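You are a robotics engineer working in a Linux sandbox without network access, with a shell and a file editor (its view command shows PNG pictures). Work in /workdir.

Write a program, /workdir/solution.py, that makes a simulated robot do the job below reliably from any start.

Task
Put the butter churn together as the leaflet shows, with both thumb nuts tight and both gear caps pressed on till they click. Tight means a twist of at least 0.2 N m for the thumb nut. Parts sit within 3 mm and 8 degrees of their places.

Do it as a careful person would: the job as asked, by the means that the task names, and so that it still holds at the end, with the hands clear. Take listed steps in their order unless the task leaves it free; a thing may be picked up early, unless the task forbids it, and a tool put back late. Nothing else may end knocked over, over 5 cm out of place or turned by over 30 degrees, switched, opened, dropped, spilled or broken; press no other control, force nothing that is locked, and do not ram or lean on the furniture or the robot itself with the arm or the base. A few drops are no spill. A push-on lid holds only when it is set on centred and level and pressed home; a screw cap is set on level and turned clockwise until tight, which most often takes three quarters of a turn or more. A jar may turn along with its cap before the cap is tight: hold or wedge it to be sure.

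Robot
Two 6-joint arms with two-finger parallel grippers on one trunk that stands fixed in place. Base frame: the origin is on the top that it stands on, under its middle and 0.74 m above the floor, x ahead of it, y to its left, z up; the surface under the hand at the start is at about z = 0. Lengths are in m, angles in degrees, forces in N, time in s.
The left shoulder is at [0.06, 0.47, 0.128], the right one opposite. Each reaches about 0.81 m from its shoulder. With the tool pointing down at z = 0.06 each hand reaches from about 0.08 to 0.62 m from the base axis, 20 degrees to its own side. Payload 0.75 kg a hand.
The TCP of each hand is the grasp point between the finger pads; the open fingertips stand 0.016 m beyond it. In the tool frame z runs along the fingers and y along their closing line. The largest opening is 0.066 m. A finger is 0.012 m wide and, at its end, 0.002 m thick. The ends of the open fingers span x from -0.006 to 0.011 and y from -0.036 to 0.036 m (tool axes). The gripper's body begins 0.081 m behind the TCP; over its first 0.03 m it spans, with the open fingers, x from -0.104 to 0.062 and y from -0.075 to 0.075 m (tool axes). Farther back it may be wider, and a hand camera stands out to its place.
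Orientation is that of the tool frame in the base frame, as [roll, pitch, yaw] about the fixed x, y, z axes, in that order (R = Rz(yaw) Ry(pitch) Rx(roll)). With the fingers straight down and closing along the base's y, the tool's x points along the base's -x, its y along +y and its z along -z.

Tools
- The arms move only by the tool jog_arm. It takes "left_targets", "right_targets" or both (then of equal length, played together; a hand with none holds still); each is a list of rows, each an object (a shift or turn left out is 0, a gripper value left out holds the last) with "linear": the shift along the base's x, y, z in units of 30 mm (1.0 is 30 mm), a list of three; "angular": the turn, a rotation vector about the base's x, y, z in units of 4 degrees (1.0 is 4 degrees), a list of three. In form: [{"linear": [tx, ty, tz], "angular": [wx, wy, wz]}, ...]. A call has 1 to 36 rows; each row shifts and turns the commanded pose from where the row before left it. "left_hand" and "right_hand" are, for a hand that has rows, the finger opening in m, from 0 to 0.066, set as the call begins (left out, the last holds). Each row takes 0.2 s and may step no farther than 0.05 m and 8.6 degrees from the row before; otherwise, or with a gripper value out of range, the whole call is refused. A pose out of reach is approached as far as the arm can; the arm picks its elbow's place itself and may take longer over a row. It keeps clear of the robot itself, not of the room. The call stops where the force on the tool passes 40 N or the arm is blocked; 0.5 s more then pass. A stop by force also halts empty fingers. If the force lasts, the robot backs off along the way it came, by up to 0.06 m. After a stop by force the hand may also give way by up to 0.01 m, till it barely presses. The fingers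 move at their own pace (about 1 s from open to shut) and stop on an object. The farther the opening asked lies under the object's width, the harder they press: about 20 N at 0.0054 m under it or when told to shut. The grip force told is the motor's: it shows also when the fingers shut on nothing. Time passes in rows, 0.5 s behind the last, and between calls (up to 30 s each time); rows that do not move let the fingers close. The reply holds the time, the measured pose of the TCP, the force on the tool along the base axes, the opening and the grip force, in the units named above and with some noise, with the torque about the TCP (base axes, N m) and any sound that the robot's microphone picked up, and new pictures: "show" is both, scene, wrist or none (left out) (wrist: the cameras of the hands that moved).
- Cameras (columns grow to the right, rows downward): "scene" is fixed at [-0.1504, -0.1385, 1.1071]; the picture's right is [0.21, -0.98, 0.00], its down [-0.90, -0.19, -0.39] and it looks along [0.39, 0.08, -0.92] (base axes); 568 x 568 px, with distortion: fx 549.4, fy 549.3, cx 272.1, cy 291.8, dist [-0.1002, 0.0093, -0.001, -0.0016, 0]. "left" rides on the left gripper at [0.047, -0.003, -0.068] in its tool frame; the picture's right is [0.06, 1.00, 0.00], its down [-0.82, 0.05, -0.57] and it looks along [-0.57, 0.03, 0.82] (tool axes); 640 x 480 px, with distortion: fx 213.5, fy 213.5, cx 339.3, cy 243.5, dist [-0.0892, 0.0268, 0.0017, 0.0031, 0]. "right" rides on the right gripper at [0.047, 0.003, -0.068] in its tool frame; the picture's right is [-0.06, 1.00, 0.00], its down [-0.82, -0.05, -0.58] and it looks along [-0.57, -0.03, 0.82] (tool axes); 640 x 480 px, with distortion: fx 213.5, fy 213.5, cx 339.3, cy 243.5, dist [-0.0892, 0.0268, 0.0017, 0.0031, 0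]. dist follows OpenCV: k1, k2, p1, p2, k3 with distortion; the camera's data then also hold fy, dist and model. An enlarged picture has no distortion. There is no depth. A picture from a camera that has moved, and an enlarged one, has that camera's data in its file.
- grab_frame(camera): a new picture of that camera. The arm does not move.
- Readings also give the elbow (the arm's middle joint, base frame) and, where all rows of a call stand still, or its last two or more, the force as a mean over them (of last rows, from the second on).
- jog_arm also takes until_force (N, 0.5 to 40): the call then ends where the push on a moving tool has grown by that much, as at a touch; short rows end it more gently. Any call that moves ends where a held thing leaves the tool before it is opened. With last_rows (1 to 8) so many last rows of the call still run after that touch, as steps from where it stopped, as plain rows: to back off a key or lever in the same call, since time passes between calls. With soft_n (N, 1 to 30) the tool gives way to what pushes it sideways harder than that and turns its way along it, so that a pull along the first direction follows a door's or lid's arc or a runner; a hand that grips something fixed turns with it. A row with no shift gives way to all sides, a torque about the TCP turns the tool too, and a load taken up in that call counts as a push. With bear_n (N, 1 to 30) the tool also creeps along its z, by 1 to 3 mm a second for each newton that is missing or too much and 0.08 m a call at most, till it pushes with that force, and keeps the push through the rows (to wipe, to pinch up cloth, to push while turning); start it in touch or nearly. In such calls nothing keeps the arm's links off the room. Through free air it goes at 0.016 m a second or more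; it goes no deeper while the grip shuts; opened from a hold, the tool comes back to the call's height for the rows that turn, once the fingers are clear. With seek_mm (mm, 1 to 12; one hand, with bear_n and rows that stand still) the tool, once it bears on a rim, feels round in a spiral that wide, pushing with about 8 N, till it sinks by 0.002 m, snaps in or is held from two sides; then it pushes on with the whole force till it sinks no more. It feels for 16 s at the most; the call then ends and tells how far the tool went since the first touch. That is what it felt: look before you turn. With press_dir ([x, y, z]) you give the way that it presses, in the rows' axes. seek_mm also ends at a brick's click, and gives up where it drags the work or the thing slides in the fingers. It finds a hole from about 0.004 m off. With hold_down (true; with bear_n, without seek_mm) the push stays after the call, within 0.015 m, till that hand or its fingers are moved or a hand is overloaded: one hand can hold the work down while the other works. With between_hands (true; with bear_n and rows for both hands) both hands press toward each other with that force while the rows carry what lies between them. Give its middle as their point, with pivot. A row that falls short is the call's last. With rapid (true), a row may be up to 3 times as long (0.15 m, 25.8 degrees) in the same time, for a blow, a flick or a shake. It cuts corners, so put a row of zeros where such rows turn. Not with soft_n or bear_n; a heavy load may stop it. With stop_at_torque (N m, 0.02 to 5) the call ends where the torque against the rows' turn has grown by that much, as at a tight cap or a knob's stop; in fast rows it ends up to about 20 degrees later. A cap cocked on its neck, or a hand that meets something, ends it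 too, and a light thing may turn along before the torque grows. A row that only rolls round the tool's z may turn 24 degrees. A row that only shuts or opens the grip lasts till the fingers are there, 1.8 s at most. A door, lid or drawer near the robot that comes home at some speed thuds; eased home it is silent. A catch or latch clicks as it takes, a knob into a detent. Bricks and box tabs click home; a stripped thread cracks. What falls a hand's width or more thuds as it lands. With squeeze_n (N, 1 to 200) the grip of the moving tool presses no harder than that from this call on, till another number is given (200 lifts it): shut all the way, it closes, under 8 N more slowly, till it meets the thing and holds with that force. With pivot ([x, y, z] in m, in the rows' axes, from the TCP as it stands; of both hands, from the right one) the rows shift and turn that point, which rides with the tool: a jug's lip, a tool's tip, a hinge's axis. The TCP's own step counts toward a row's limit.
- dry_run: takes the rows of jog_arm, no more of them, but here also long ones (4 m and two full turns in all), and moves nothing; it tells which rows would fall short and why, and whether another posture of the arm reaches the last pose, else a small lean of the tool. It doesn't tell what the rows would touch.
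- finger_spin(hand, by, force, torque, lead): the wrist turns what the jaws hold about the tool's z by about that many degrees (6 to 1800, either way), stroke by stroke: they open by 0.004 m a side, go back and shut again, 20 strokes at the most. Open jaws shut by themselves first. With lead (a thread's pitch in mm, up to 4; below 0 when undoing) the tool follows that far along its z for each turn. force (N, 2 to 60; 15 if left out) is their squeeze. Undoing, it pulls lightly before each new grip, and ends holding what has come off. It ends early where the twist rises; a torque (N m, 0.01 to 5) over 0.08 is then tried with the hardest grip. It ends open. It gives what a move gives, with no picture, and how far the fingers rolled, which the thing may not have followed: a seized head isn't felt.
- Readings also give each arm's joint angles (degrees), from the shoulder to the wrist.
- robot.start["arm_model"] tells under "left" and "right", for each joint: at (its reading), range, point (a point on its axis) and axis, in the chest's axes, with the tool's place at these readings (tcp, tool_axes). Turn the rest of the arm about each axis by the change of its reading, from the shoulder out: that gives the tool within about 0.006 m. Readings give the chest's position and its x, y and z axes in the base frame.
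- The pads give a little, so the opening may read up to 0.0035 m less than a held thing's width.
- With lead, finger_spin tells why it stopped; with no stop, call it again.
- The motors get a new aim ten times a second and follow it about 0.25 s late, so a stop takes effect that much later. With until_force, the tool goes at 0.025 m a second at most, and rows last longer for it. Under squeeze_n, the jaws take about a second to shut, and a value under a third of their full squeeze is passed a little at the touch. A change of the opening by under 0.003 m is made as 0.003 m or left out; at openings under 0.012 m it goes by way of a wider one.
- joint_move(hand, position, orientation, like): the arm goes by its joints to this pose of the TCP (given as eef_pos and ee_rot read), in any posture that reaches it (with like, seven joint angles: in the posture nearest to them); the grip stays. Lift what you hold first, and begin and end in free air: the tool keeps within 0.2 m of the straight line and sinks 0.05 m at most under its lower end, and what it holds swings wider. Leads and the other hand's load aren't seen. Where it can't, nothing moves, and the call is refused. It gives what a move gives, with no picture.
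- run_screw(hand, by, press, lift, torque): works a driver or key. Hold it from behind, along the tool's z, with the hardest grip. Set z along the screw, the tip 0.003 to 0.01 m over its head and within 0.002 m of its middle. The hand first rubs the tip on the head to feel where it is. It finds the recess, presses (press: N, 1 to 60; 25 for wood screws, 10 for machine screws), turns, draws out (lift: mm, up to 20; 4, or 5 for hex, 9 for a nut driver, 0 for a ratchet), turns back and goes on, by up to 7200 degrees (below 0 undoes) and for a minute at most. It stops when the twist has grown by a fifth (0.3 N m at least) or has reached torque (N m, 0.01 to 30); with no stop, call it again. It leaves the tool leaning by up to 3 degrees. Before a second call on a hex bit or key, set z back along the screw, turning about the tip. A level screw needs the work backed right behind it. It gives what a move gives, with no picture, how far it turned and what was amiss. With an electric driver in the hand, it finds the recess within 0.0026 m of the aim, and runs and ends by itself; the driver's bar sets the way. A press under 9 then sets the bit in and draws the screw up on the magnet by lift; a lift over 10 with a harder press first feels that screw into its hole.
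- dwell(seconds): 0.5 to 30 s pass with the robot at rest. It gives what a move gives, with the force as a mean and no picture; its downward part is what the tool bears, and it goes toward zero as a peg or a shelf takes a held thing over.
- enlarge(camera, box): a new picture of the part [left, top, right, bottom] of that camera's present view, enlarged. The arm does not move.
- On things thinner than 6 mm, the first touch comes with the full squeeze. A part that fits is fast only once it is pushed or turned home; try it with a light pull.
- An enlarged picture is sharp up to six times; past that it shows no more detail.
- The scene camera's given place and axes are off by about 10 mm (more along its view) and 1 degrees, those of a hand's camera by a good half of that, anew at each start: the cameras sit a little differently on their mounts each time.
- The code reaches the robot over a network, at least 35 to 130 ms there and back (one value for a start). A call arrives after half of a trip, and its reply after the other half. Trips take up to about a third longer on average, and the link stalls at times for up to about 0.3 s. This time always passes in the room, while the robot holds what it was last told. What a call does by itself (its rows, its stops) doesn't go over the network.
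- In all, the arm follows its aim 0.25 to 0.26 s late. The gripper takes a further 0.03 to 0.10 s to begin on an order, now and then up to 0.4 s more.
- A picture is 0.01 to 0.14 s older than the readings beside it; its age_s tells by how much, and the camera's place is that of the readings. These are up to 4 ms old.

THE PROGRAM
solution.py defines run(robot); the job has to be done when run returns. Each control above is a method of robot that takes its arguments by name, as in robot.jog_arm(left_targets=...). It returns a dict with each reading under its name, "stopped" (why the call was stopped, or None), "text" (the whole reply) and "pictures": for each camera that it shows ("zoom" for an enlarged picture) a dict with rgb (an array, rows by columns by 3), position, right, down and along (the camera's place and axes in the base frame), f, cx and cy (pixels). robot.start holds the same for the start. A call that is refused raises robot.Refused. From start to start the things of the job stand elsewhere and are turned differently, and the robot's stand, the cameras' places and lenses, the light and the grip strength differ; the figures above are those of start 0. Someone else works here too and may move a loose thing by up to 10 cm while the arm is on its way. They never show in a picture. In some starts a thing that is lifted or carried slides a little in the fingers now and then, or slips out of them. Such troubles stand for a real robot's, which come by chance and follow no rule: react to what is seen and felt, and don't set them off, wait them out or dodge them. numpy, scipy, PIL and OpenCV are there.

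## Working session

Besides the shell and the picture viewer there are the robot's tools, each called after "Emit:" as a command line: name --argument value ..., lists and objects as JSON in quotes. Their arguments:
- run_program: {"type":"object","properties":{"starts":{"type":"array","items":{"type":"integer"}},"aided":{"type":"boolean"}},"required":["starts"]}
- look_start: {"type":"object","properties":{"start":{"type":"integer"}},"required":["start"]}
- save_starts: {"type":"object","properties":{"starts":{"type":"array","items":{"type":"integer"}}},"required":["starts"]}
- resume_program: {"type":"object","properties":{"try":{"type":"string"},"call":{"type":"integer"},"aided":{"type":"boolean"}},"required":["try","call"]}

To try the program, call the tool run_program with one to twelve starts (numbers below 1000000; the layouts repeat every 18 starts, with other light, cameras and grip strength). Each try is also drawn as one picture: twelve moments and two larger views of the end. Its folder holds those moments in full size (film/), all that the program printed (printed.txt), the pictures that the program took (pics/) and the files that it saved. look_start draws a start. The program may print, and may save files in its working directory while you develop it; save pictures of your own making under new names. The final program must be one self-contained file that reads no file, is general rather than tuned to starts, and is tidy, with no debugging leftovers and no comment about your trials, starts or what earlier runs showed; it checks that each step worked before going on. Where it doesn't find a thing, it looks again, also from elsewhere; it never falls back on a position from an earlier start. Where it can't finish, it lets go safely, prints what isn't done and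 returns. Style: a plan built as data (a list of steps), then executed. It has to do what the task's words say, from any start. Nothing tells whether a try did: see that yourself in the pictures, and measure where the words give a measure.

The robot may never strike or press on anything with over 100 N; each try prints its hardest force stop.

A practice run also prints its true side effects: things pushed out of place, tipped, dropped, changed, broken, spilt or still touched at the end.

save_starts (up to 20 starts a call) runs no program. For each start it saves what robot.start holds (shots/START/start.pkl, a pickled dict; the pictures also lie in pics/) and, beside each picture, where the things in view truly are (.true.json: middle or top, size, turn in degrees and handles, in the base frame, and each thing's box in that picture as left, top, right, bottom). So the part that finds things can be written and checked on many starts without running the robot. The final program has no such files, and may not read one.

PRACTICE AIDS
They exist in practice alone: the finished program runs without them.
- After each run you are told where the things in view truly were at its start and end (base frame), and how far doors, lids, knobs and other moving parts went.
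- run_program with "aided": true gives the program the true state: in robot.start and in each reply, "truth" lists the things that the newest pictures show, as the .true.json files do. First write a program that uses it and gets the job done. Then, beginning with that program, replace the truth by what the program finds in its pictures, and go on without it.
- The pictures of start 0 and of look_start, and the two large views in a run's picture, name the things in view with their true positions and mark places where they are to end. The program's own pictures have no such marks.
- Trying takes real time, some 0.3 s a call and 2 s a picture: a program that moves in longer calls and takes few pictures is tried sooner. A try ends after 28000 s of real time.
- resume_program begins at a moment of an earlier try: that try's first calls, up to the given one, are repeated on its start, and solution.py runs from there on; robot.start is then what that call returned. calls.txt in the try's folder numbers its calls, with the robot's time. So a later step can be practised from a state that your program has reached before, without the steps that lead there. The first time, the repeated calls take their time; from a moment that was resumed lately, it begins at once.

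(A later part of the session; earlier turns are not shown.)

```bash
cd /workdir; ls; ls src dev tools; wc -l src/*; cat dev/watch.py dev/harness.py dev/short.py dev/full.py
```

```text
dev
pics
runs
shots
solution.py
src
start0
tools
dev:
base0.py
common.py
e1.py
e2.py
e3.py
e4.py
e5.py
e6.py
e7.py
e8.py
e9.py
full.py
harness.py
short.py
watch.py

src:
00_head.py
10_shape.py
20_view.py
30_parts.py
40_arm.py
50_calibrate.py
60_scene.py
70_measure.py
72_search.py
75_ways.py
80_hands.py
85_steps.py
90_job.py

tools:
b1.py
build.py
bundle.py
det.py
ed.py
fake.py
lib.py
mock.py
models0.py
mont.py
plans.py
plot.py
raw.py
replay.py
surv.py
   107 src/00_head.py
   184 src/10_shape.py
   211 src/20_view.py
   165 src/30_parts.py
   268 src/40_arm.py
   109 src/50_calibrate.py
   137 src/60_scene.py
   154 src/70_measure.py
   216 src/72_search.py
   147 src/75_ways.py
   166 src/80_hands.py
   230 src/85_steps.py
    81 src/90_job.py
  2175 total
def _wrap(name,after,before=None):
    f=globals()[name]
    def g(*a,**k):
        if before: before(*a,**k)
        t=time.process_time(); r=f(*a,**k); after(r,time.process_time()-t,*a,**k); return r
    globals()[name]=g
def _nm(shape): return next((k.name for k in KINDS.values() if k.shape is shape),'churn')
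Dev.fits=[]
def _bf(r,t,views,shape,guesses,prior,reach,screens=(),reaches=None):
    Dev.fits.append((r,views,shape,screens,guesses[0]))
    who=sys._getframe(2).f_code.co_name
    if who in ('measure_churn','measure_fitted','pinch_nut','find_stand'):
        who=who.replace('measure_','')
        log(f'  fit {who} {_nm(shape)} s={r.score:.2f} n={r.count:.0f} d=',(difference(guesses[0],r.place)*DEG).round(1),'at',r.place[:3,3].round(1),f'yaw {heading(r.place):.0f} tilt {angle_between(r.place[:3,2],Z):.1f}')
        for v in views[:3]: snap(f'{who} {_nm(shape)}',v,[(shape,r.place)],screens)
_wrap('best_fit',_bf)
def truth_of(kind,point):
    c=[t for t in Dev.truth or [] if NAMES.get(t['name']) is kind]
    if not c: return ''
    t=min(c,key=lambda t:np.linalg.norm(1e3*np.array(t['centre'])-point)); return f"TRUE {(1e3*np.array(t['centre'])).round()} foot {1e3*t['foot_top_z'][0]:.0f} yaw {t['yaw']:.0f} tilt {t['tilt']}"
def _guard(name,report):
    f=globals()[name]
    def g(*a,**k):
        Dev.fits=[]; t=time.process_time()
        try: return f(*a,**k)
        finally:
            if Dev.fits: report(time.process_time()-t,*a,**k)
    globals()[name]=g
def _best(kind,tag,t,more=''):
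    own=[f for f in Dev.fits if f[2] is kind.shape]; r,views,shape,screens,_=max(own,key=lambda f:merit(f[0])); mid=apply(r.place,kind.middle)
    rest=' '.join(f'{_nm(f[2])[-4:]}:{f[0].score:.2f}' for f in Dev.fits)
    log(f'  {tag} {kind.name} s={r.score:.2f} n={r.count:.0f} d=',(difference(own[0][4],r.place)*DEG).round(1),'mid',mid.round(1),f'yaw {heading(r.place):.0f} tilt {angle_between(r.place[:3,2],Z):.0f}',more,truth_of(kind,mid),f'[{rest}] {t:.1f}s')
    for v in views: snap(f'{tag} {kind.name}',v,[(shape,r.place)],screens)
_guard('measure_loose',lambda t,scene,arm,thing,base:_best(thing.kind,'loose',t))
_guard('measure_load',lambda t,arm:arm.load and _best(arm.load.kind,'load',t,f'open {arm.opening:.1f} grip {Dev.last[arm.name+"_grip_force"]}'))
def state(arm,goal): return 'off',(arm.tool[:3,3]-goal[:3,3]).round(1),'F',arm.force,'rot',(np.degrees(rotation_vector(arm.tool[:3,:3]@goal[:3,:3].T))).round(1),'open %.1f'%arm.opening
def way_text(w,thing):
    if w.arm is None: return 'none'
    t=thing.place@inverse(w.grip); e=w.end@inverse(w.grip)
    return f'{"" if w.direct else "FERRY "}{w.arm.name} cost {w.cost:.1f} jaws {w.jaws:.0f} pick az {heading(t@turn(Y,180)):.0f} slant {slant(t):.0f} slack {w.arm.slack(t):.0f} | end az {heading(e@turn(Y,180)):.0f} slant {slant(e):.0f} slack {w.arm.slack(e):.0f} at {w.end[:3,3].round()}'
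def _meth(cls,name,after):
    f=getattr(cls,name)
    def g(s,*a,**k):
        n=Dev.calls; t=time.process_time(); r=f(s,*a,**k); Dev.dt=time.process_time()-t; after(s,r,Dev.calls-n,*a,**k); return r
    setattr(cls,name,g)
_meth(Planner,'plan',lambda s,r,n,seat: log('  WAY',s.kind.name,s.thing.middle.round(),way_text(r,s.thing),'%.1fs'%Dev.dt))
_meth(Descent,'approach',lambda s,r,n,h,w: log(f'  approach {h:.1f} in {n}:',*state(s.arm,s.goal)))
_meth(Descent,'sink',lambda s,r,n,h,*a,**k: log(f'  sink {h:.1f} {r} in {n}:',*state(s.arm,s.goal),'behind %.1f'%s.behind))
_meth(Descent,'wiggle',lambda s,r,n,p,d: log(f'  WIGGLE {d}:',*state(s.arm,s.goal),'behind %.1f'%s.behind))
_meth(Descent,'step',lambda s,r,n,d,*a: getattr(Dev,'verbose',0) and log(f'     {d:.1f}',*state(s.arm,s.goal),'behind %.1f'%s.behind))
_meth(Arm,'settle',lambda s,r,n,goal,w: log(f'  settle in {n}:',*state(s,goal)))
Dev.feels=[]
_meth(Arm,'feel',lambda s,r,n,d: Dev.feels.append(round(r,2)))
_meth(Arm,'hold',lambda s,r,n,rows,**k: 'bear_n' in k and log('  bear',k['bear_n'],s.tool[:3,3].round(1),'F',s.force))
def _tn(r,t,arm,fr,sink): log(f'  stroke {r:.2f} friction {fr:.2f} spin {arm.spin:.0f} F',arm.force,'open %.1f'%arm.opening,Dev.last[arm.name+"_grip_force"],[float(x) for x in Dev.feels],truth_of(NUT,arm.tool[:3,3])); Dev.feels.clear()
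_wrap('turn_nut',_tn)
_wrap('inspect',lambda r,t,scene,arm,seat,thing: log(f'  INSPECT {thing.kind.name} height {r:.1f} miss',(thing.place[:3,3]-seat.place(scene)[:3,3]).round(1),truth_of(thing.kind,thing.middle),truth_of(STAND,thing.middle)))
_wrap('locate_camera',lambda r,t,arm: log('  fingers',arm.name,round(arm.mount_score,2)))
_wrap('calibrate',lambda r,t,arms,views: log('  calib %.2f'%r[1],[a.offsets.round(1) for a in arms],'%.0fs'%t))
def _st(r,t,scene,views,wanted):
    log('  things',' | '.join(f'{th.kind.name[-5:]} {th.middle.round()}' for th in scene.things),'%.0fs'%t)
    if START>=0:
        q=r[0][0].cues; c=r[0][0]; im=np.dstack([q['blue']+q['white'],q['green']+q['white']+q['brass']*.7,q['red']+q['white']+q['brass']])+q['wood'][...,None]*.5; im=np.clip(im*255,0,255).astype(np.uint8)
        for th in scene.things: cv2.circle(im,tuple(int(x) for x in ((th.middle[:2]-c.low)/c.pitch)[::-1]),int(th.kind.radius/2)+4,(0,255,255),1)
        cv2.imwrite(f'chart{scene.surveys}.png',im[::-1,::-1])
def _st0(scene,views,wanted):
    if START>=0: Packer(open(f'survey{scene.surveys}.pkl','wb')).dump((scene,[(copy_view(v)) for v in views],wanted))
def copy_view(v): w=copy(v); w.blurs={}; return w
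_wrap('study',_st,_st0)
def _action(i,step):
    f=step.action
    def g(scene,seat):
        log(f'STEP {i} {step.words}'); f(scene,seat)
        if START>=0: checkpoint(scene,str(i))
    step.action=g
for _i,_s in enumerate(PLAN): _action(_i,_s)
def print(*a):
    log('##',*a)
    if a[0].startswith('not done'): Dev.nd=getattr(Dev,'nd',0)+1
    if not a[0].startswith('done') and getattr(Dev,'nd',0)<2: _print(f'{Dev.clock:.0f}s',*a)
NAMES['churn stand']=STAND
import pickle, os, sys, time
np.set_printoptions(precision=2,suppress=True,linewidth=200)
START=int(os.getcwd().split('start')[-1].split('_')[0]) if 'start' in os.getcwd() else -1
DEG=np.array([1,1,1,57.3,57.3,57.3])
class Dev: calls=0; clock=0; n=0; truth={}; shots=[]; base=0
_log=open('log.txt','w',buffering=1) if START>=0 else sys.stdout
_print=print
def log(*a): _print(f'[{Dev.calls} {Dev.clock:.0f}s]',*a,file=_log)
class Proxy:
    def __init__(s,robot): s.r=robot; s.start=robot.start; s.Refused=robot.Refused; s.seen(robot.start)
    def seen(s,r):
        if 'clock' in r: Dev.clock=r['clock']
        if 'left_grip_force' in r: Dev.last=r
        if r.get('truth'): Dev.truth=r['truth']
    def __getattr__(s,name):
        def call(**k):
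            Dev.calls+=1; r=getattr(s.r,name)(**k); s.seen(r)
            extra=[l for l in r['text'].split('\n') if not l.startswith(('clock','left_','right_','chest','truth')) and 'allow a turn' not in l and l]
            if r['stopped'] or (extra and name not in ('enlarge','grab_frame','dry_run')): log('  >>',name,r['stopped'],' | '.join(extra)[:200])
            return r
        return call
def draw(view,items,screens=(),k=1):
    im=np.ascontiguousarray(view.rgb[...,::-1]).copy()
    for j,(shape,place) in enumerate(items):
        t=Trace(view,shape,place,screens,limit=400)
        for p,c in zip(t.pixels,t.contour): cv2.circle(im,tuple((p*16).astype(int).tolist()),14,[(0,255,0),(255,0,255),(255,255,0)][j%3] if c else (0,255,255),-1,cv2.LINE_AA,4)
    return im
def snap(tag,view,items=(),screens=()):
    if START<0: return
    os.makedirs('dbg',exist_ok=True); Dev.n+=1; im=draw(view,items,screens); name=f'{Dev.n:03d}_{Dev.calls}_{tag}'.replace(' ','-')
    cv2.putText(im,name,(3,18),0,0.6,(0,0,0),3); cv2.putText(im,name,(3,18),0,0.6,(255,255,255),1); cv2.imwrite(f'dbg/{name}.jpg',im)
    pic=dict(png=cv2.imencode('.png',view.rgb)[1],f=view.focal[0],fy=view.focal[1],cx=view.centre[0],cy=view.centre[1],dist=view.distortion)
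    arm=getattr(view,'arm',None)
    pickle.dump(dict(tag=tag,pic=pic,frame=view.frame,tool=getattr(view,'tool',None),opening=arm.opening if arm else None,places=[p for _,p in items]),open(f'dbg/{name}.pkl','wb'))
def scene_snap(robot,tag,point,radius=60):
    v=View(robot.start['pictures']['scene']) if 'scene' in robot.start.get('pictures',{}) else View(robot.grab_frame(camera='scene')['pictures']['scene'])
    c=v.project(point); h=max(radius*v.scale(point),45); c=np.clip(c,h,567-h)
    snap(tag,View(robot.enlarge(camera='scene',box=np.r_[c-h,c+h].astype(int).tolist())['pictures']['zoom']))
SEATS=[s.seat for s in PLAN]; FULL=list(PLAN)
KINDS={k.name:k for k in list(globals().values()) if isinstance(k,Kind)}
class Packer(pickle.Pickler):
    def persistent_id(s,o):
        if isinstance(o,Kind): return 'K'+o.name
        if isinstance(o,Proxy): return 'R'
        if isinstance(o,Seat): return 'S%d'%SEATS.index(o)
        if isinstance(o,type) and o.__name__ in globals() and globals()[o.__name__] is o and o.__module__==Thing.__module__: return 'C'+o.__name__
def checkpoint(scene,tag):
    Packer(open(f'state_{tag}.pkl','wb')).dump((scene,Dev.calls)); log('CHECKPOINT',tag,'call',Dev.calls)
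def restore(robot,path):
    class U(pickle.Unpickler):
        def persistent_load(s,k): return robot if k=='R' else KINDS[k[1:]] if k[0]=='K' else SEATS[int(k[1:])] if k[0]=='S' else globals()[k[1:]]
    scene,Dev.calls=U(open(path,"rb")).load()
    return scene
NAMES={'dasher shaft':SHAFT,'churn paddle':PADDLE,'paddle spacer':SPACER,'churn lid':LID,'thumb nut':NUT,'shaft bushing':BUSHING,'crank wheel':WHEEL,'small gear':GEAR,'gear cap':CAP}
def true_place(t): return shift(*(1e3*np.array(t['centre'][:2])),1e3*t['foot_top_z'][0])@turn(Z,t['yaw'])
SETBACKS_FOR_A_STEP, SETBACKS_IN_ALL = 3, 6
_run=run
def run(robot):
    import traceback
    try: _run(Proxy(robot))
    except Exception as e: log(traceback.format_exc()); _print('CRASH',repr(e))
    _print('end',Dev.clock,'s',Dev.calls,'calls')
```

```bash
cd /workdir; cat src/00_head.py src/10_shape.py src/30_parts.py
```

```text
"""Assembles the butter churn as its leaflet shows.

Lengths are in mm and poses are 4 x 4 matrices. Every part has an edge model that is fitted to
enlarged pictures of the hand cameras: where it lies, how it sits in the fingers and whether it
has gone home. The job itself is the list PLAN at the end of the file.
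"""
from contextlib import suppress
from copy import copy
from dataclasses import dataclass
from functools import lru_cache
from itertools import combinations, islice, product

import cv2
import numpy as np
from scipy.spatial import ConvexHull
from scipy.spatial.transform import Rotation

cv2.setNumThreads(1)


class Setback(Exception):
    """Something did not go as planned, and the step has to be begun anew."""


class Lost(Setback):
    """A thing is not where it was thought to be, so the table has to be searched again."""


# ---------------------------------------------------------------- poses

X, Y, Z = np.eye(3)


def unit(v):
    v = np.asarray(v, float)
    return v / np.maximum(np.linalg.norm(v, axis=-1, keepdims=True), 1e-12)


def limited(v, length):
    return unit(v) * min(np.linalg.norm(v), length)


def rotation(vector):
    """The rotation matrix of a rotation vector in radians."""
    return cv2.Rodrigues(np.asarray(vector, float))[0]


def rotation_vector(matrix):
    return Rotation.from_matrix(matrix[:3, :3]).as_rotvec()


def pose(position=(0, 0, 0), axes=None):
    result = np.eye(4)
    result[:3, 3] = position
    if axes is not None:
        result[:3, :3] = axes[:3, :3]
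    return result


def shift(x=0.0, y=0.0, z=0.0):
    return pose((x, y, z))


def turn(axis, degrees):
    return pose(axes=rotation(unit(axis) * np.radians(degrees)))


def inverse(frame):
    return np.linalg.inv(frame)


def apply(frame, points):
    return np.asarray(points, float) @ frame[:3, :3].T + frame[:3, 3]


def moved(frame, step):
    """The frame after a step (shift, rotation vector) in its own axes."""
    return frame @ pose(step[:3], rotation(step[3:]))


def difference(frame, other):
    """The step in the frame's own axes that leads to the other frame."""
    relative = inverse(frame) @ other
    return np.r_[relative[:3, 3], rotation_vector(relative)]


def angle_between(a, b):
    return np.degrees(np.arccos(np.clip(unit(a) @ unit(b), -1, 1)))


def swing(a, b):
    """The smallest turn that takes direction a to direction b."""
    axis = np.cross(a, b)
    return turn(axis if np.linalg.norm(axis) > 1e-9 else X, angle_between(a, b))


def heading(frame):
    return np.degrees(np.arctan2(frame[1, 0] - frame[0, 1], frame[0, 0] + frame[1, 1]))


def wrapped(degrees, period=360.0):
    return (degrees + period / 2) % period - period / 2


def polar(radius, degrees):
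    angle = np.radians(degrees)
    return np.stack(np.broadcast_arrays(radius * np.cos(angle), radius * np.sin(angle)), -1)


# ---------------------------------------------------------------- edge models

class Shape:
    """A rigid thing: sample points on its edges, and the solids that may hide them.

    An edge sample holds the centre of its rounding, its tangent, the normals of its two faces,
    the radius of the rounding and a weight. A sample on a round flank has no face normals; the
    sign of its radius tells which of the two outlines it stands for.
    """

    def __init__(self, spacing):
        self.spacing = spacing
        self.edges = np.zeros((0, 14))
        self.tubes = []
        self.prisms = []

    def _add(self, points, tangents, first, second, radius, weight):
        points, tangents, first, second = np.broadcast_arrays(points, tangents, first, second)
        centres = points - radius * (first + second) / (1 + np.sum(first * second, 1))[:, None]
        rest = np.tile([radius, weight], (len(points), 1))
        if weight > 0:
            self.edges = np.vstack([self.edges, np.hstack([centres, tangents, first, second, rest])])

    def _stations(self, length, least=1):
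        count = max(least, int(round(length / self.spacing)))
        return (np.arange(count)[:, None] + 0.5) / count

    def turned(self, outer, inner=(), at=(0, 0), weight=1.0, solid=True):
        """A body of revolution from the bottom up: rows of radius, height[, rounding[, weight]]."""
        outer, inner = ([tuple(row) + (0.0, 1.0)[len(row) - 2:] for row in rows] for rows in (outer, inner))
        core = inner[::-1] or [(0, outer[-1][1], 0, 0), (0, outer[0][1], 0, 0)]
        profile = np.array(outer + core, float)
        sides = np.roll(profile[:, :2], -1, 0) - profile[:, :2]
        normals = unit(sides[:, ::-1] * [1, -1])
        centre = np.r_[at, 0.0]
        for i, (radius, height, rounding, share) in enumerate(profile):
            around = 360 * self._stations(2 * np.pi * radius, 16)[:, 0]
            out = np.c_[polar(1, around), 0 * around]
            first, second = (out * n[0] + Z * n[1] for n in (normals[i - 1], normals[i]))
            self._add(centre + radius * out + height * Z, np.cross(Z, out), first, second, rounding, share * weight)
        for (r0, z0, *_), (r1, z1, *_) in zip(outer, outer[1:]):
            if z1 - z0 > 2.5 and abs(r1 - r0) < 0.2 * (z1 - z0):
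                along = 0.1 + 0.8 * self._stations(z1 - z0, 2)
                for radius in (r0 + r1) / 2 * np.array([1, -1]):
                    self._add(centre + (z0 + along * (z1 - z0)) * Z, Z, 0 * Z, 0 * Z, radius, weight)
        levels = np.unique(profile[:, 1]) if solid else []
        for z0, z1 in zip(levels, levels[1:]):
            ends = [z0 + 1e-6, z1 - 1e-6]
            outside, bore = (np.interp(ends, *np.array(rows)[:, 1::-1].T) for rows in (outer, core[::-1]))
            self.tubes.append((*at, z0, z1, outside.min(), bore.max()))
        return self

    def prism(self, loops, z0, z1, rounding=0.0, weight=1.0, upright=True, foot=0.5, gap=()):
        """Outlines drawn up from z0 to z1: the outer one counter-clockwise, holes clockwise. A gap
        is a hole without edges of its own."""
        walls = [np.c_[gap, np.roll(gap, -1, 0) - gap]] if len(gap) else []
        for loop in loops:
            start = np.c_[loop, np.zeros(len(loop))]
            sides = np.roll(start, -1, 0) - start
            normals = unit(np.cross(sides, Z))
            walls.append(np.c_[start[:, :2], sides[:, :2]])
            for i, (corner, side, normal) in enumerate(zip(start, sides, normals)):
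                length = np.linalg.norm(side)
                along = corner + side * (0.5 + (self._stations(length) - 0.5) * (1 - 2 * rounding / length))
                self._add(along + z1 * Z, unit(side), normal, Z, rounding, weight)
                self._add(along + z0 * Z, unit(side), normal, -Z, rounding, weight * foot)
                if upright and np.cross(normals[i - 1], normal)[2] > 0.5:
                    heights = z0 + (0.1 + 0.8 * self._stations(z1 - z0)) * (z1 - z0)
                    self._add(corner + heights * Z, Z, normals[i - 1], normal, rounding, weight)
        self.prisms.append((np.vstack(walls), z0, z1, rounding))
        return self

    def wire(self, corners):
        """A line of edges that always shows as an outline."""
        for start, end in zip(np.array(corners[:-1], float), np.array(corners[1:], float)):
            along = 0.05 + 0.9 * self._stations(np.linalg.norm(end - start))
            self._add(start + along * (end - start), unit(end - start), 0 * Z, 0 * Z, 1e-6, 1.0)
        return self

    def joined(self, other, place=np.eye(4), weight=1.0):
        """This shape together with another that stands upright at the given place."""
        both = Shape(self.spacing)
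        edges = other.edges.copy()
        edges[:, :12] = (edges[:, :12].reshape(-1, 3) @ place[:3, :3].T).reshape(-1, 12)
        edges[:, :3] += place[:3, 3]
        edges[:, 13] *= weight
        flat, (dx, dy, dz) = place[:2, :2], place[:3, 3]
        both.edges = np.vstack([self.edges, edges[edges[:, 13] > 0]])
        both.tubes = self.tubes + [(*(flat @ [x, y] + [dx, dy]), z0 + dz, z1 + dz, radius, bore)
                                   for x, y, z0, z1, radius, bore in other.tubes]
        both.prisms = self.prisms + [(np.c_[w[:, :2] @ flat.T + [dx, dy], w[:, 2:] @ flat.T], z0 + dz, z1 + dz, r)
                                     for w, z0, z1, r in other.prisms]
        return both

    def balls(self):
        """Points with radii that stand for the thing when it is an obstacle."""
        slim = self.edges[np.abs(self.edges[:, 12]) < 14]
        _, chosen = np.unique(np.round(slim[:, :3] / 3), axis=0, return_index=True)
        return np.c_[slim[chosen, :3], np.abs(slim[chosen, 12])]

    def hides(self, points, eye):
        """Which of the points lie behind or in a solid, seen from the eye (own frame)."""
        hidden = np.zeros(len(points), bool)
        rays = eye - points
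        climb = np.where(np.abs(rays[:, 2]) < 1e-6, 1e-6, rays[:, 2])

        def within(z0, z1):
            ends = np.clip(np.sort((np.array([[z0], [z1]]) - points[:, 2]) / climb, 0), 0, 1)
            which = np.flatnonzero((ends[1] > ends[0]) & ~hidden)
            first, last = (points[which, :2] + end[which, None] * rays[which, :2] for end in ends)
            return which, first, last - first

        for x, y, z0, z1, radius, bore in self.tubes:
            which, start, run = within(z0, z1)
            start = start - [x, y]
            share = np.clip(-np.sum(start * run, 1) / (np.sum(run * run, 1) + 1e-12), 0, 1)
            nearest = np.linalg.norm(start + share[:, None] * run, axis=1)
            farthest = np.maximum(np.linalg.norm(start, axis=1), np.linalg.norm(start + run, axis=1))
            hidden[which] = (nearest < radius) & (farthest > bore)
        for walls, z0, z1, _ in self.prisms:
            which, start, run = within(z0, z1)
            run = run + 1e-6
            dx, dy = walls[:, 0] - start[:, :1], walls[:, 1] - start[:, 1:]
            across = run[:, :1] * walls[:, 3] - run[:, 1:] * walls[:, 2] + 1e-15
            on_ray = (dx * walls[:, 3] - dy * walls[:, 2]) / across
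            on_wall = (dx * run[:, 1:] - dy * run[:, :1]) / across
            crossing = (on_wall >= 0) & (on_wall < 1) & (on_ray > 0)
            hidden[which] = (crossing & (on_ray < 1)).any(1) | (crossing.sum(1) % 2 == 1)
        return hidden

    def outline(self, eye):
        """The edges that show from the eye: points, tangents, outward normals, weights, and
        whether each is a silhouette."""
        centre, tangent, first, second = (self.edges[:, i:i + 3] for i in (0, 3, 6, 9))
        radius, weight = self.edges[:, 12:].T
        sight = unit(centre - eye)
        side = unit(np.cross(tangent, sight))
        middle = first + second
        flank = ~middle.any(1)
        facing = np.c_[np.sum(first * sight, 1), np.sum(second * sight, 1)] < 0
        contour = flank | (facing[:, 0] != facing[:, 1])
        side *= np.where(flank, np.sign(radius), np.sign(np.sum(side * middle, 1)))[:, None]
        outward = np.where(contour[:, None], side, unit(middle))
        points = centre + np.abs(radius)[:, None] * outward
        weight = weight * np.where(contour, 1.0, np.where(radius > 0.45, 0.15, 0.6))
        shown = np.flatnonzero((flank | facing.any(1)) & (np.abs(np.sum(tangent * sight, 1)) < 0.98))
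        clear = points + outward * np.where(flank, 0.2, 0.2 + 0.45 * radius)[:, None]
        shown = shown[~self.hides(clear[shown], eye)]
        return points[shown], tangent[shown], outward[shown], weight[shown], contour[shown]


def rectangle(length, width):
    return np.array([[1, -1], [1, 1], [-1, 1], [-1, -1]]) * [length / 2, width / 2]


def toothed(count, tooth):
    """The outline of a gear; a half tooth is given from the root up as radius and half width."""
    radius, half = np.array(tooth, float).T
    spread = np.degrees(np.arcsin(half / radius))
    angles = np.arange(count)[:, None] * 360 / count + np.r_[-spread, spread[::-1]]
    return polar(np.r_[radius, radius[::-1]], angles).reshape(-1, 2)


class Hull:
    """The convex solid round some points."""

    def __init__(self, corners):
        self.corners = np.array(list(corners), float)
        self.planes = np.unique(ConvexHull(self.corners).equations.round(6), axis=0)

    def depths(self, points):
        return points @ self.planes[:, :3].T + self.planes[:, 3]

    def distance(self, points):
        return self.depths(points).max(1)

    def hides(self, points, eye):
        here, there = self.depths(points) - 0.4, self.depths(eye) - 0.4
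        crossing = here / (here - there + 1e-12)
        enters = np.where(here > 0, np.where(there > 0, 2, crossing), 0).max(1)
        leaves = np.where(there > 0, np.where(here > 0, -1, crossing), 1).min(1)
        return enters < leaves


# ---------------------------------------------------------------- the gripper and the things

FINGER_EDGE = [(15.19, 14.67, -14), (9.15, 1.49, 16), (9.15, -0.08, 16), (-0.85, -0.08, 16), (-11.43, 2.89, -14)]
FINGER = [(16, (-0.85, 9.15), (-0.08, 1.49)), (-14, (-11.43, 15.19), (2.89, 14.67)), (-36, (-20, 20), (5, 25)),
          (-50, (-28, 30), (6, 29)), (-78, (-28, 30), (6, 29))]
GRIPPER_BODY = [Hull([*product((-24, 24), (-77, 77), [-76]), *product((-35, 35), (-77, 77), [-100, -114])]),
                Hull(product((24, 64), (-13, 13), (-100, -68))),
                Hull(product((-118, -35), (-24, 24), (-148, -99))),
                Hull(product((-38, 38), (-38, 38), (-225, -112)))]
PAD, FINGERTIP = np.array([3, 0, 13]), np.array([4.15, 0, 16])
ARM_LINK = Hull(product((-20, 320), (-35, 35), (-35, 35)))


def finger_points(points, opening):
    return [(np.array(points) + Y * opening / 2) * [1, side, 1] for side in (1, -1)]


@lru_cache(maxsize=None)
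def fingers(opening):
    levels = [list(product(xs, ys, [z])) for z, xs, ys in FINGER]
    return [Hull(points) for part in (levels[:3], levels[2:]) for points in finger_points(sum(part, []), opening)]


def finger_edges(opening):
    left, right = finger_points(FINGER_EDGE, opening)
    return Shape(1.0).wire(left).wire(right)


BOARD_HEIGHT = 12.0
BOARD_SIZES = {"dasher board": (260, 240), "lid board": (260, 280)}
BOARDS = {name: Shape(5).prism([rectangle(*size)], 0, BOARD_HEIGHT, 2) for name, size in BOARD_SIZES.items()}
HOLDER, HOLDER_FLOOR = (-85, 75), 16.0
HOLDER_SHAPE = Shape(3).turned([(16, BOARD_HEIGHT), (16, 36)], [(5, HOLDER_FLOOR), (5, 36)], at=HOLDER)

PLATE_SIZE, PLATE_TOP, BEARING_TOP, JAR_TOP, STUD_TOP, POST_SPAN = (200, 140), 17.5, 46.0, 120.0, 145.0, 78.0
LID_LEVEL, LID_THICKNESS, AXLE, BOSS_TOP = 121.5, 6.7, (0, 55), 15.2


def stand_shape():
    bearing = Shape(1.5).turned([(12, 24, 0, 0.3), (12, BEARING_TOP, 0.5)], [(4.8, 24), (4.8, BEARING_TOP - 2.6), (7.4, BEARING_TOP)])
    post = Shape(2).turned([(9, PLATE_TOP), (9, 22), (5.4, 22), (5.4, JAR_TOP - 1), (2.8, JAR_TOP - 1), (2.8, STUD_TOP, 0.8)])
    jar = Shape(5).turned([(59.8, PLATE_TOP), (59.8, JAR_TOP)], [(56.7, 22), (56.7, JAR_TOP)], solid=False)
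    return (Shape(5).prism([rectangle(*PLATE_SIZE)], 0, PLATE_TOP, 2.5).joined(bearing, weight=2).joined(jar, weight=0.4)
            .joined(post, shift(POST_SPAN)).joined(post, shift(-POST_SPAN)))


def shaft_shape():
    return (Shape(1.5).turned([(4, 0, 1.5), (4, 20), (10.5, 20), (10.5, 24)]).prism([rectangle(7.9, 7.9)], 24, 85)
            .turned([(4, 85), (4, 108.6, 0.5)]).prism([rectangle(5.3, 5.3)], 108.6, 122).turned([(2.2, 122), (2.2, 130, 1.5)]))


def paddle_shape():
    shape = Shape(2.5).prism([polar(12.1, np.arange(24) * 15), rectangle(8.7, 8.7)[::-1]], 0, 22)
    for quarter in range(4):
        shape = shape.joined(Shape(2.5).prism([rectangle(38, 7) + [27, 0]], 0, 22, 1), turn(Z, 90 * quarter))
    return shape


def spacer_shape():
    return Shape(1.5).turned([(11.4, 0, 0, 0), (12, 0.6), (12, 13.4), (11.4, 14, 0, 0.3)], [(6.2, 0), (6.2, 13), (7.2, 14)])


def lid_shape():
    top = LID_THICKNESS
    shape = Shape(3).turned([(63, 0), (63, top, 0.7)], [(8.5, 0), (8.5, top - 0.8), (9.3, top)])
    for x in (POST_SPAN, -POST_SPAN):
        ear = Shape(2).turned([(13.5, 0), (13.5, top, 0.5)], [(3.7, 0), (3.7, top - 1), (4.7, top)], at=(x, 0))
        shape = shape.joined(ear.prism([rectangle(14, 23) + [x - np.sign(x) * 14, 0]], 0, top - 0.3))
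    knob = Shape(2).turned([(10, top), (10, top + 8, 0, 0), (11, top + 8, 0, 0), (11, 29.5, 3)], at=(0, -40))
    axle = Shape(1).turned([(8, top), (8, BOSS_TOP), (4.9, BOSS_TOP), (4.9, 28, 1), (2.2, 28), (2.2, 36, 1)], at=AXLE)
    return shape.joined(knob).joined(axle)


def nut_shape():
    body, face = (polar(np.tile([radius, radius - 0.85], 24), np.arange(48) * 7.5) for radius in (13.6, 13.05))
    return (Shape(1.5).prism([body], 4.2, 13.35, upright=False, weight=0.7, gap=rectangle(10, 10))
            .prism([face], 13.35, 14, upright=False, foot=0, gap=rectangle(10, 10))
            .turned([(8.5, 0, 0.5), (8.5, 4.2, 0, 0), (7.5, 4.2, 0, 0), (7.5, 14, 0, 0)], [(3.45, 0), (3.45, 13), (4.45, 14)]))


def bushing_shape():
    return Shape(1.5).turned([(8, 0, 0.5), (8, 8.5, 0, 0), (12.5, 8.5), (12.5, 15.5), (12, 16, 0, 0.3)],
                             [(4.3, 0), (4.3, 15.3), (5, 16)])


def wheel_shape():
    teeth = toothed(32, [(37.2, 1.97), (40, 1.66), (42.35, 0.65)])
    disc = Shape(2.5).prism([teeth, polar(5.3, -np.arange(24) * 15)], 0, 12, upright=False)
    handle = Shape(2).turned([(5.5, 12), (5.5, 17, 0, 0), (8.5, 20, 2), (9.1, 46, 4)], at=(27.5, 0))
    return handle.joined(disc, turn(Z, 360 / 64))


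def gear_shape():
    teeth = toothed(12, [(12.2, 1.93), (15.08, 1.54), (17.27, 0.62)])
    shape = Shape(1.5).prism([teeth, rectangle(5.94, 5.94)[::-1]], 0, 12, upright=False)
    shape.edges[np.linalg.norm(shape.edges[:, :2], axis=1) < 6, 13] *= 2.5
    return shape


def cap_shape():
    return Shape(1.0).turned([(8.35, 0, 0.5), (8.35, 11), (4.9, 14)])


@dataclass(eq=False)
class Kind:
    """A kind of part, with its origin under its middle.

    It fits the same after a turn by `period` degrees (0: any turn), its finest pattern repeats after
    `ripple` degrees, and it may be found tipped by up to `tumble` degrees (90: both faces are alike).
    It is pinched at `grip`, where it is `width` wide, from one of the `azimuths`, and it goes on
    its guide by its `holes`.
    """

    name: str
    shape: Shape
    hue: str = "wood"
    period: float = 0
    ripple: float = 0
    tumble: float = 180
    grip: tuple = (0, 0, 7)
    width: float = 0
    azimuths: tuple = tuple(range(0, 360, 15))
    holes: tuple = ((0, 0),)

    def __post_init__(self):
        self.balls = self.shape.balls()
        rims = self.shape.edges[self.shape.edges[:, 6:12].any(1)]
        points, roundings = rims[:, :3], rims[:, 12:13]
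        self.height = np.max(points[:, 2:] + roundings)
        self.radius = np.linalg.norm(points[:, :2], axis=1).max()
        self.middle = self.height / 2 * Z
        self.size = np.hypot(self.radius, self.height / 2)
        directions = unit(list(product((-2, -1, 0, 1, 2), (-2, -1, 0, 1, 2), (-2, 0, 2))))
        farthest = np.argmax(points @ directions.T + roundings, 0)
        self.hull = Hull(points[farthest] + roundings[farthest] * directions)

    def turned(self, axes):
        """The part after that turn about its middle."""
        return pose(self.middle) @ axes @ pose(-self.middle)

    def alike(self, place, reference):
        """Of the places that look the same as that one, the nearest to the reference."""
        if self.tumble == 90 and place[:3, 2] @ reference[:3, 2] < 0:
            place = place @ self.turned(turn(X, 180))
        spin, step = heading(inverse(place) @ reference), self.period or self.ripple
        return place @ turn(Z, step * round(spin / step) if step else spin)


STAND = Kind("stand", stand_shape(), period=180, ripple=180)
STAND.balls = np.vstack([STAND.balls, [(*polar(58.3, angle), z, 2) for angle in range(0, 360, 8) for z in (45, 70, 95)]])
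SHAFT = Kind("shaft", shaft_shape(), period=90, ripple=90, grip=(0, 0, 102), width=8)
PADDLE = Kind("paddle", paddle_shape(), period=90, ripple=90, tumble=90, grip=(0, 0, 17), width=24.2, azimuths=(45, 135, 225, 315))
SPACER = Kind("spacer", spacer_shape(), "blue", tumble=90, width=24)
LID = Kind("lid", lid_shape(), "red", period=360, ripple=360, tumble=20, grip=(0, -40, 18), width=22,
           azimuths=(240, 255, 270, 285, 300), holes=((POST_SPAN, 0), (-POST_SPAN, 0)))
NUT = Kind("thumb nut", nut_shape(), "brass", ripple=15, grip=(0, 0, 6), width=26.5)
BUSHING = Kind("bushing", bushing_shape(), "white", grip=(0, 0, 13), width=25)
WHEEL = Kind("crank wheel", wheel_shape(), "white", period=360, ripple=11.25, tumble=20, grip=(27.5, 0, 30), width=18,
             azimuths=tuple(range(-90, 105, 15)))
GEAR = Kind("small gear", gear_shape(), "brass", period=90, ripple=30, tumble=90, grip=(0, 0, 6.5), width=33.5,
            azimuths=tuple(range(15, 360, 30)))
CAP = Kind("gear cap", cap_shape(), "green", grip=(0, 0, 6.5), width=16.7)
LOOKALIKES = (NUT, GEAR, BUSHING)
```

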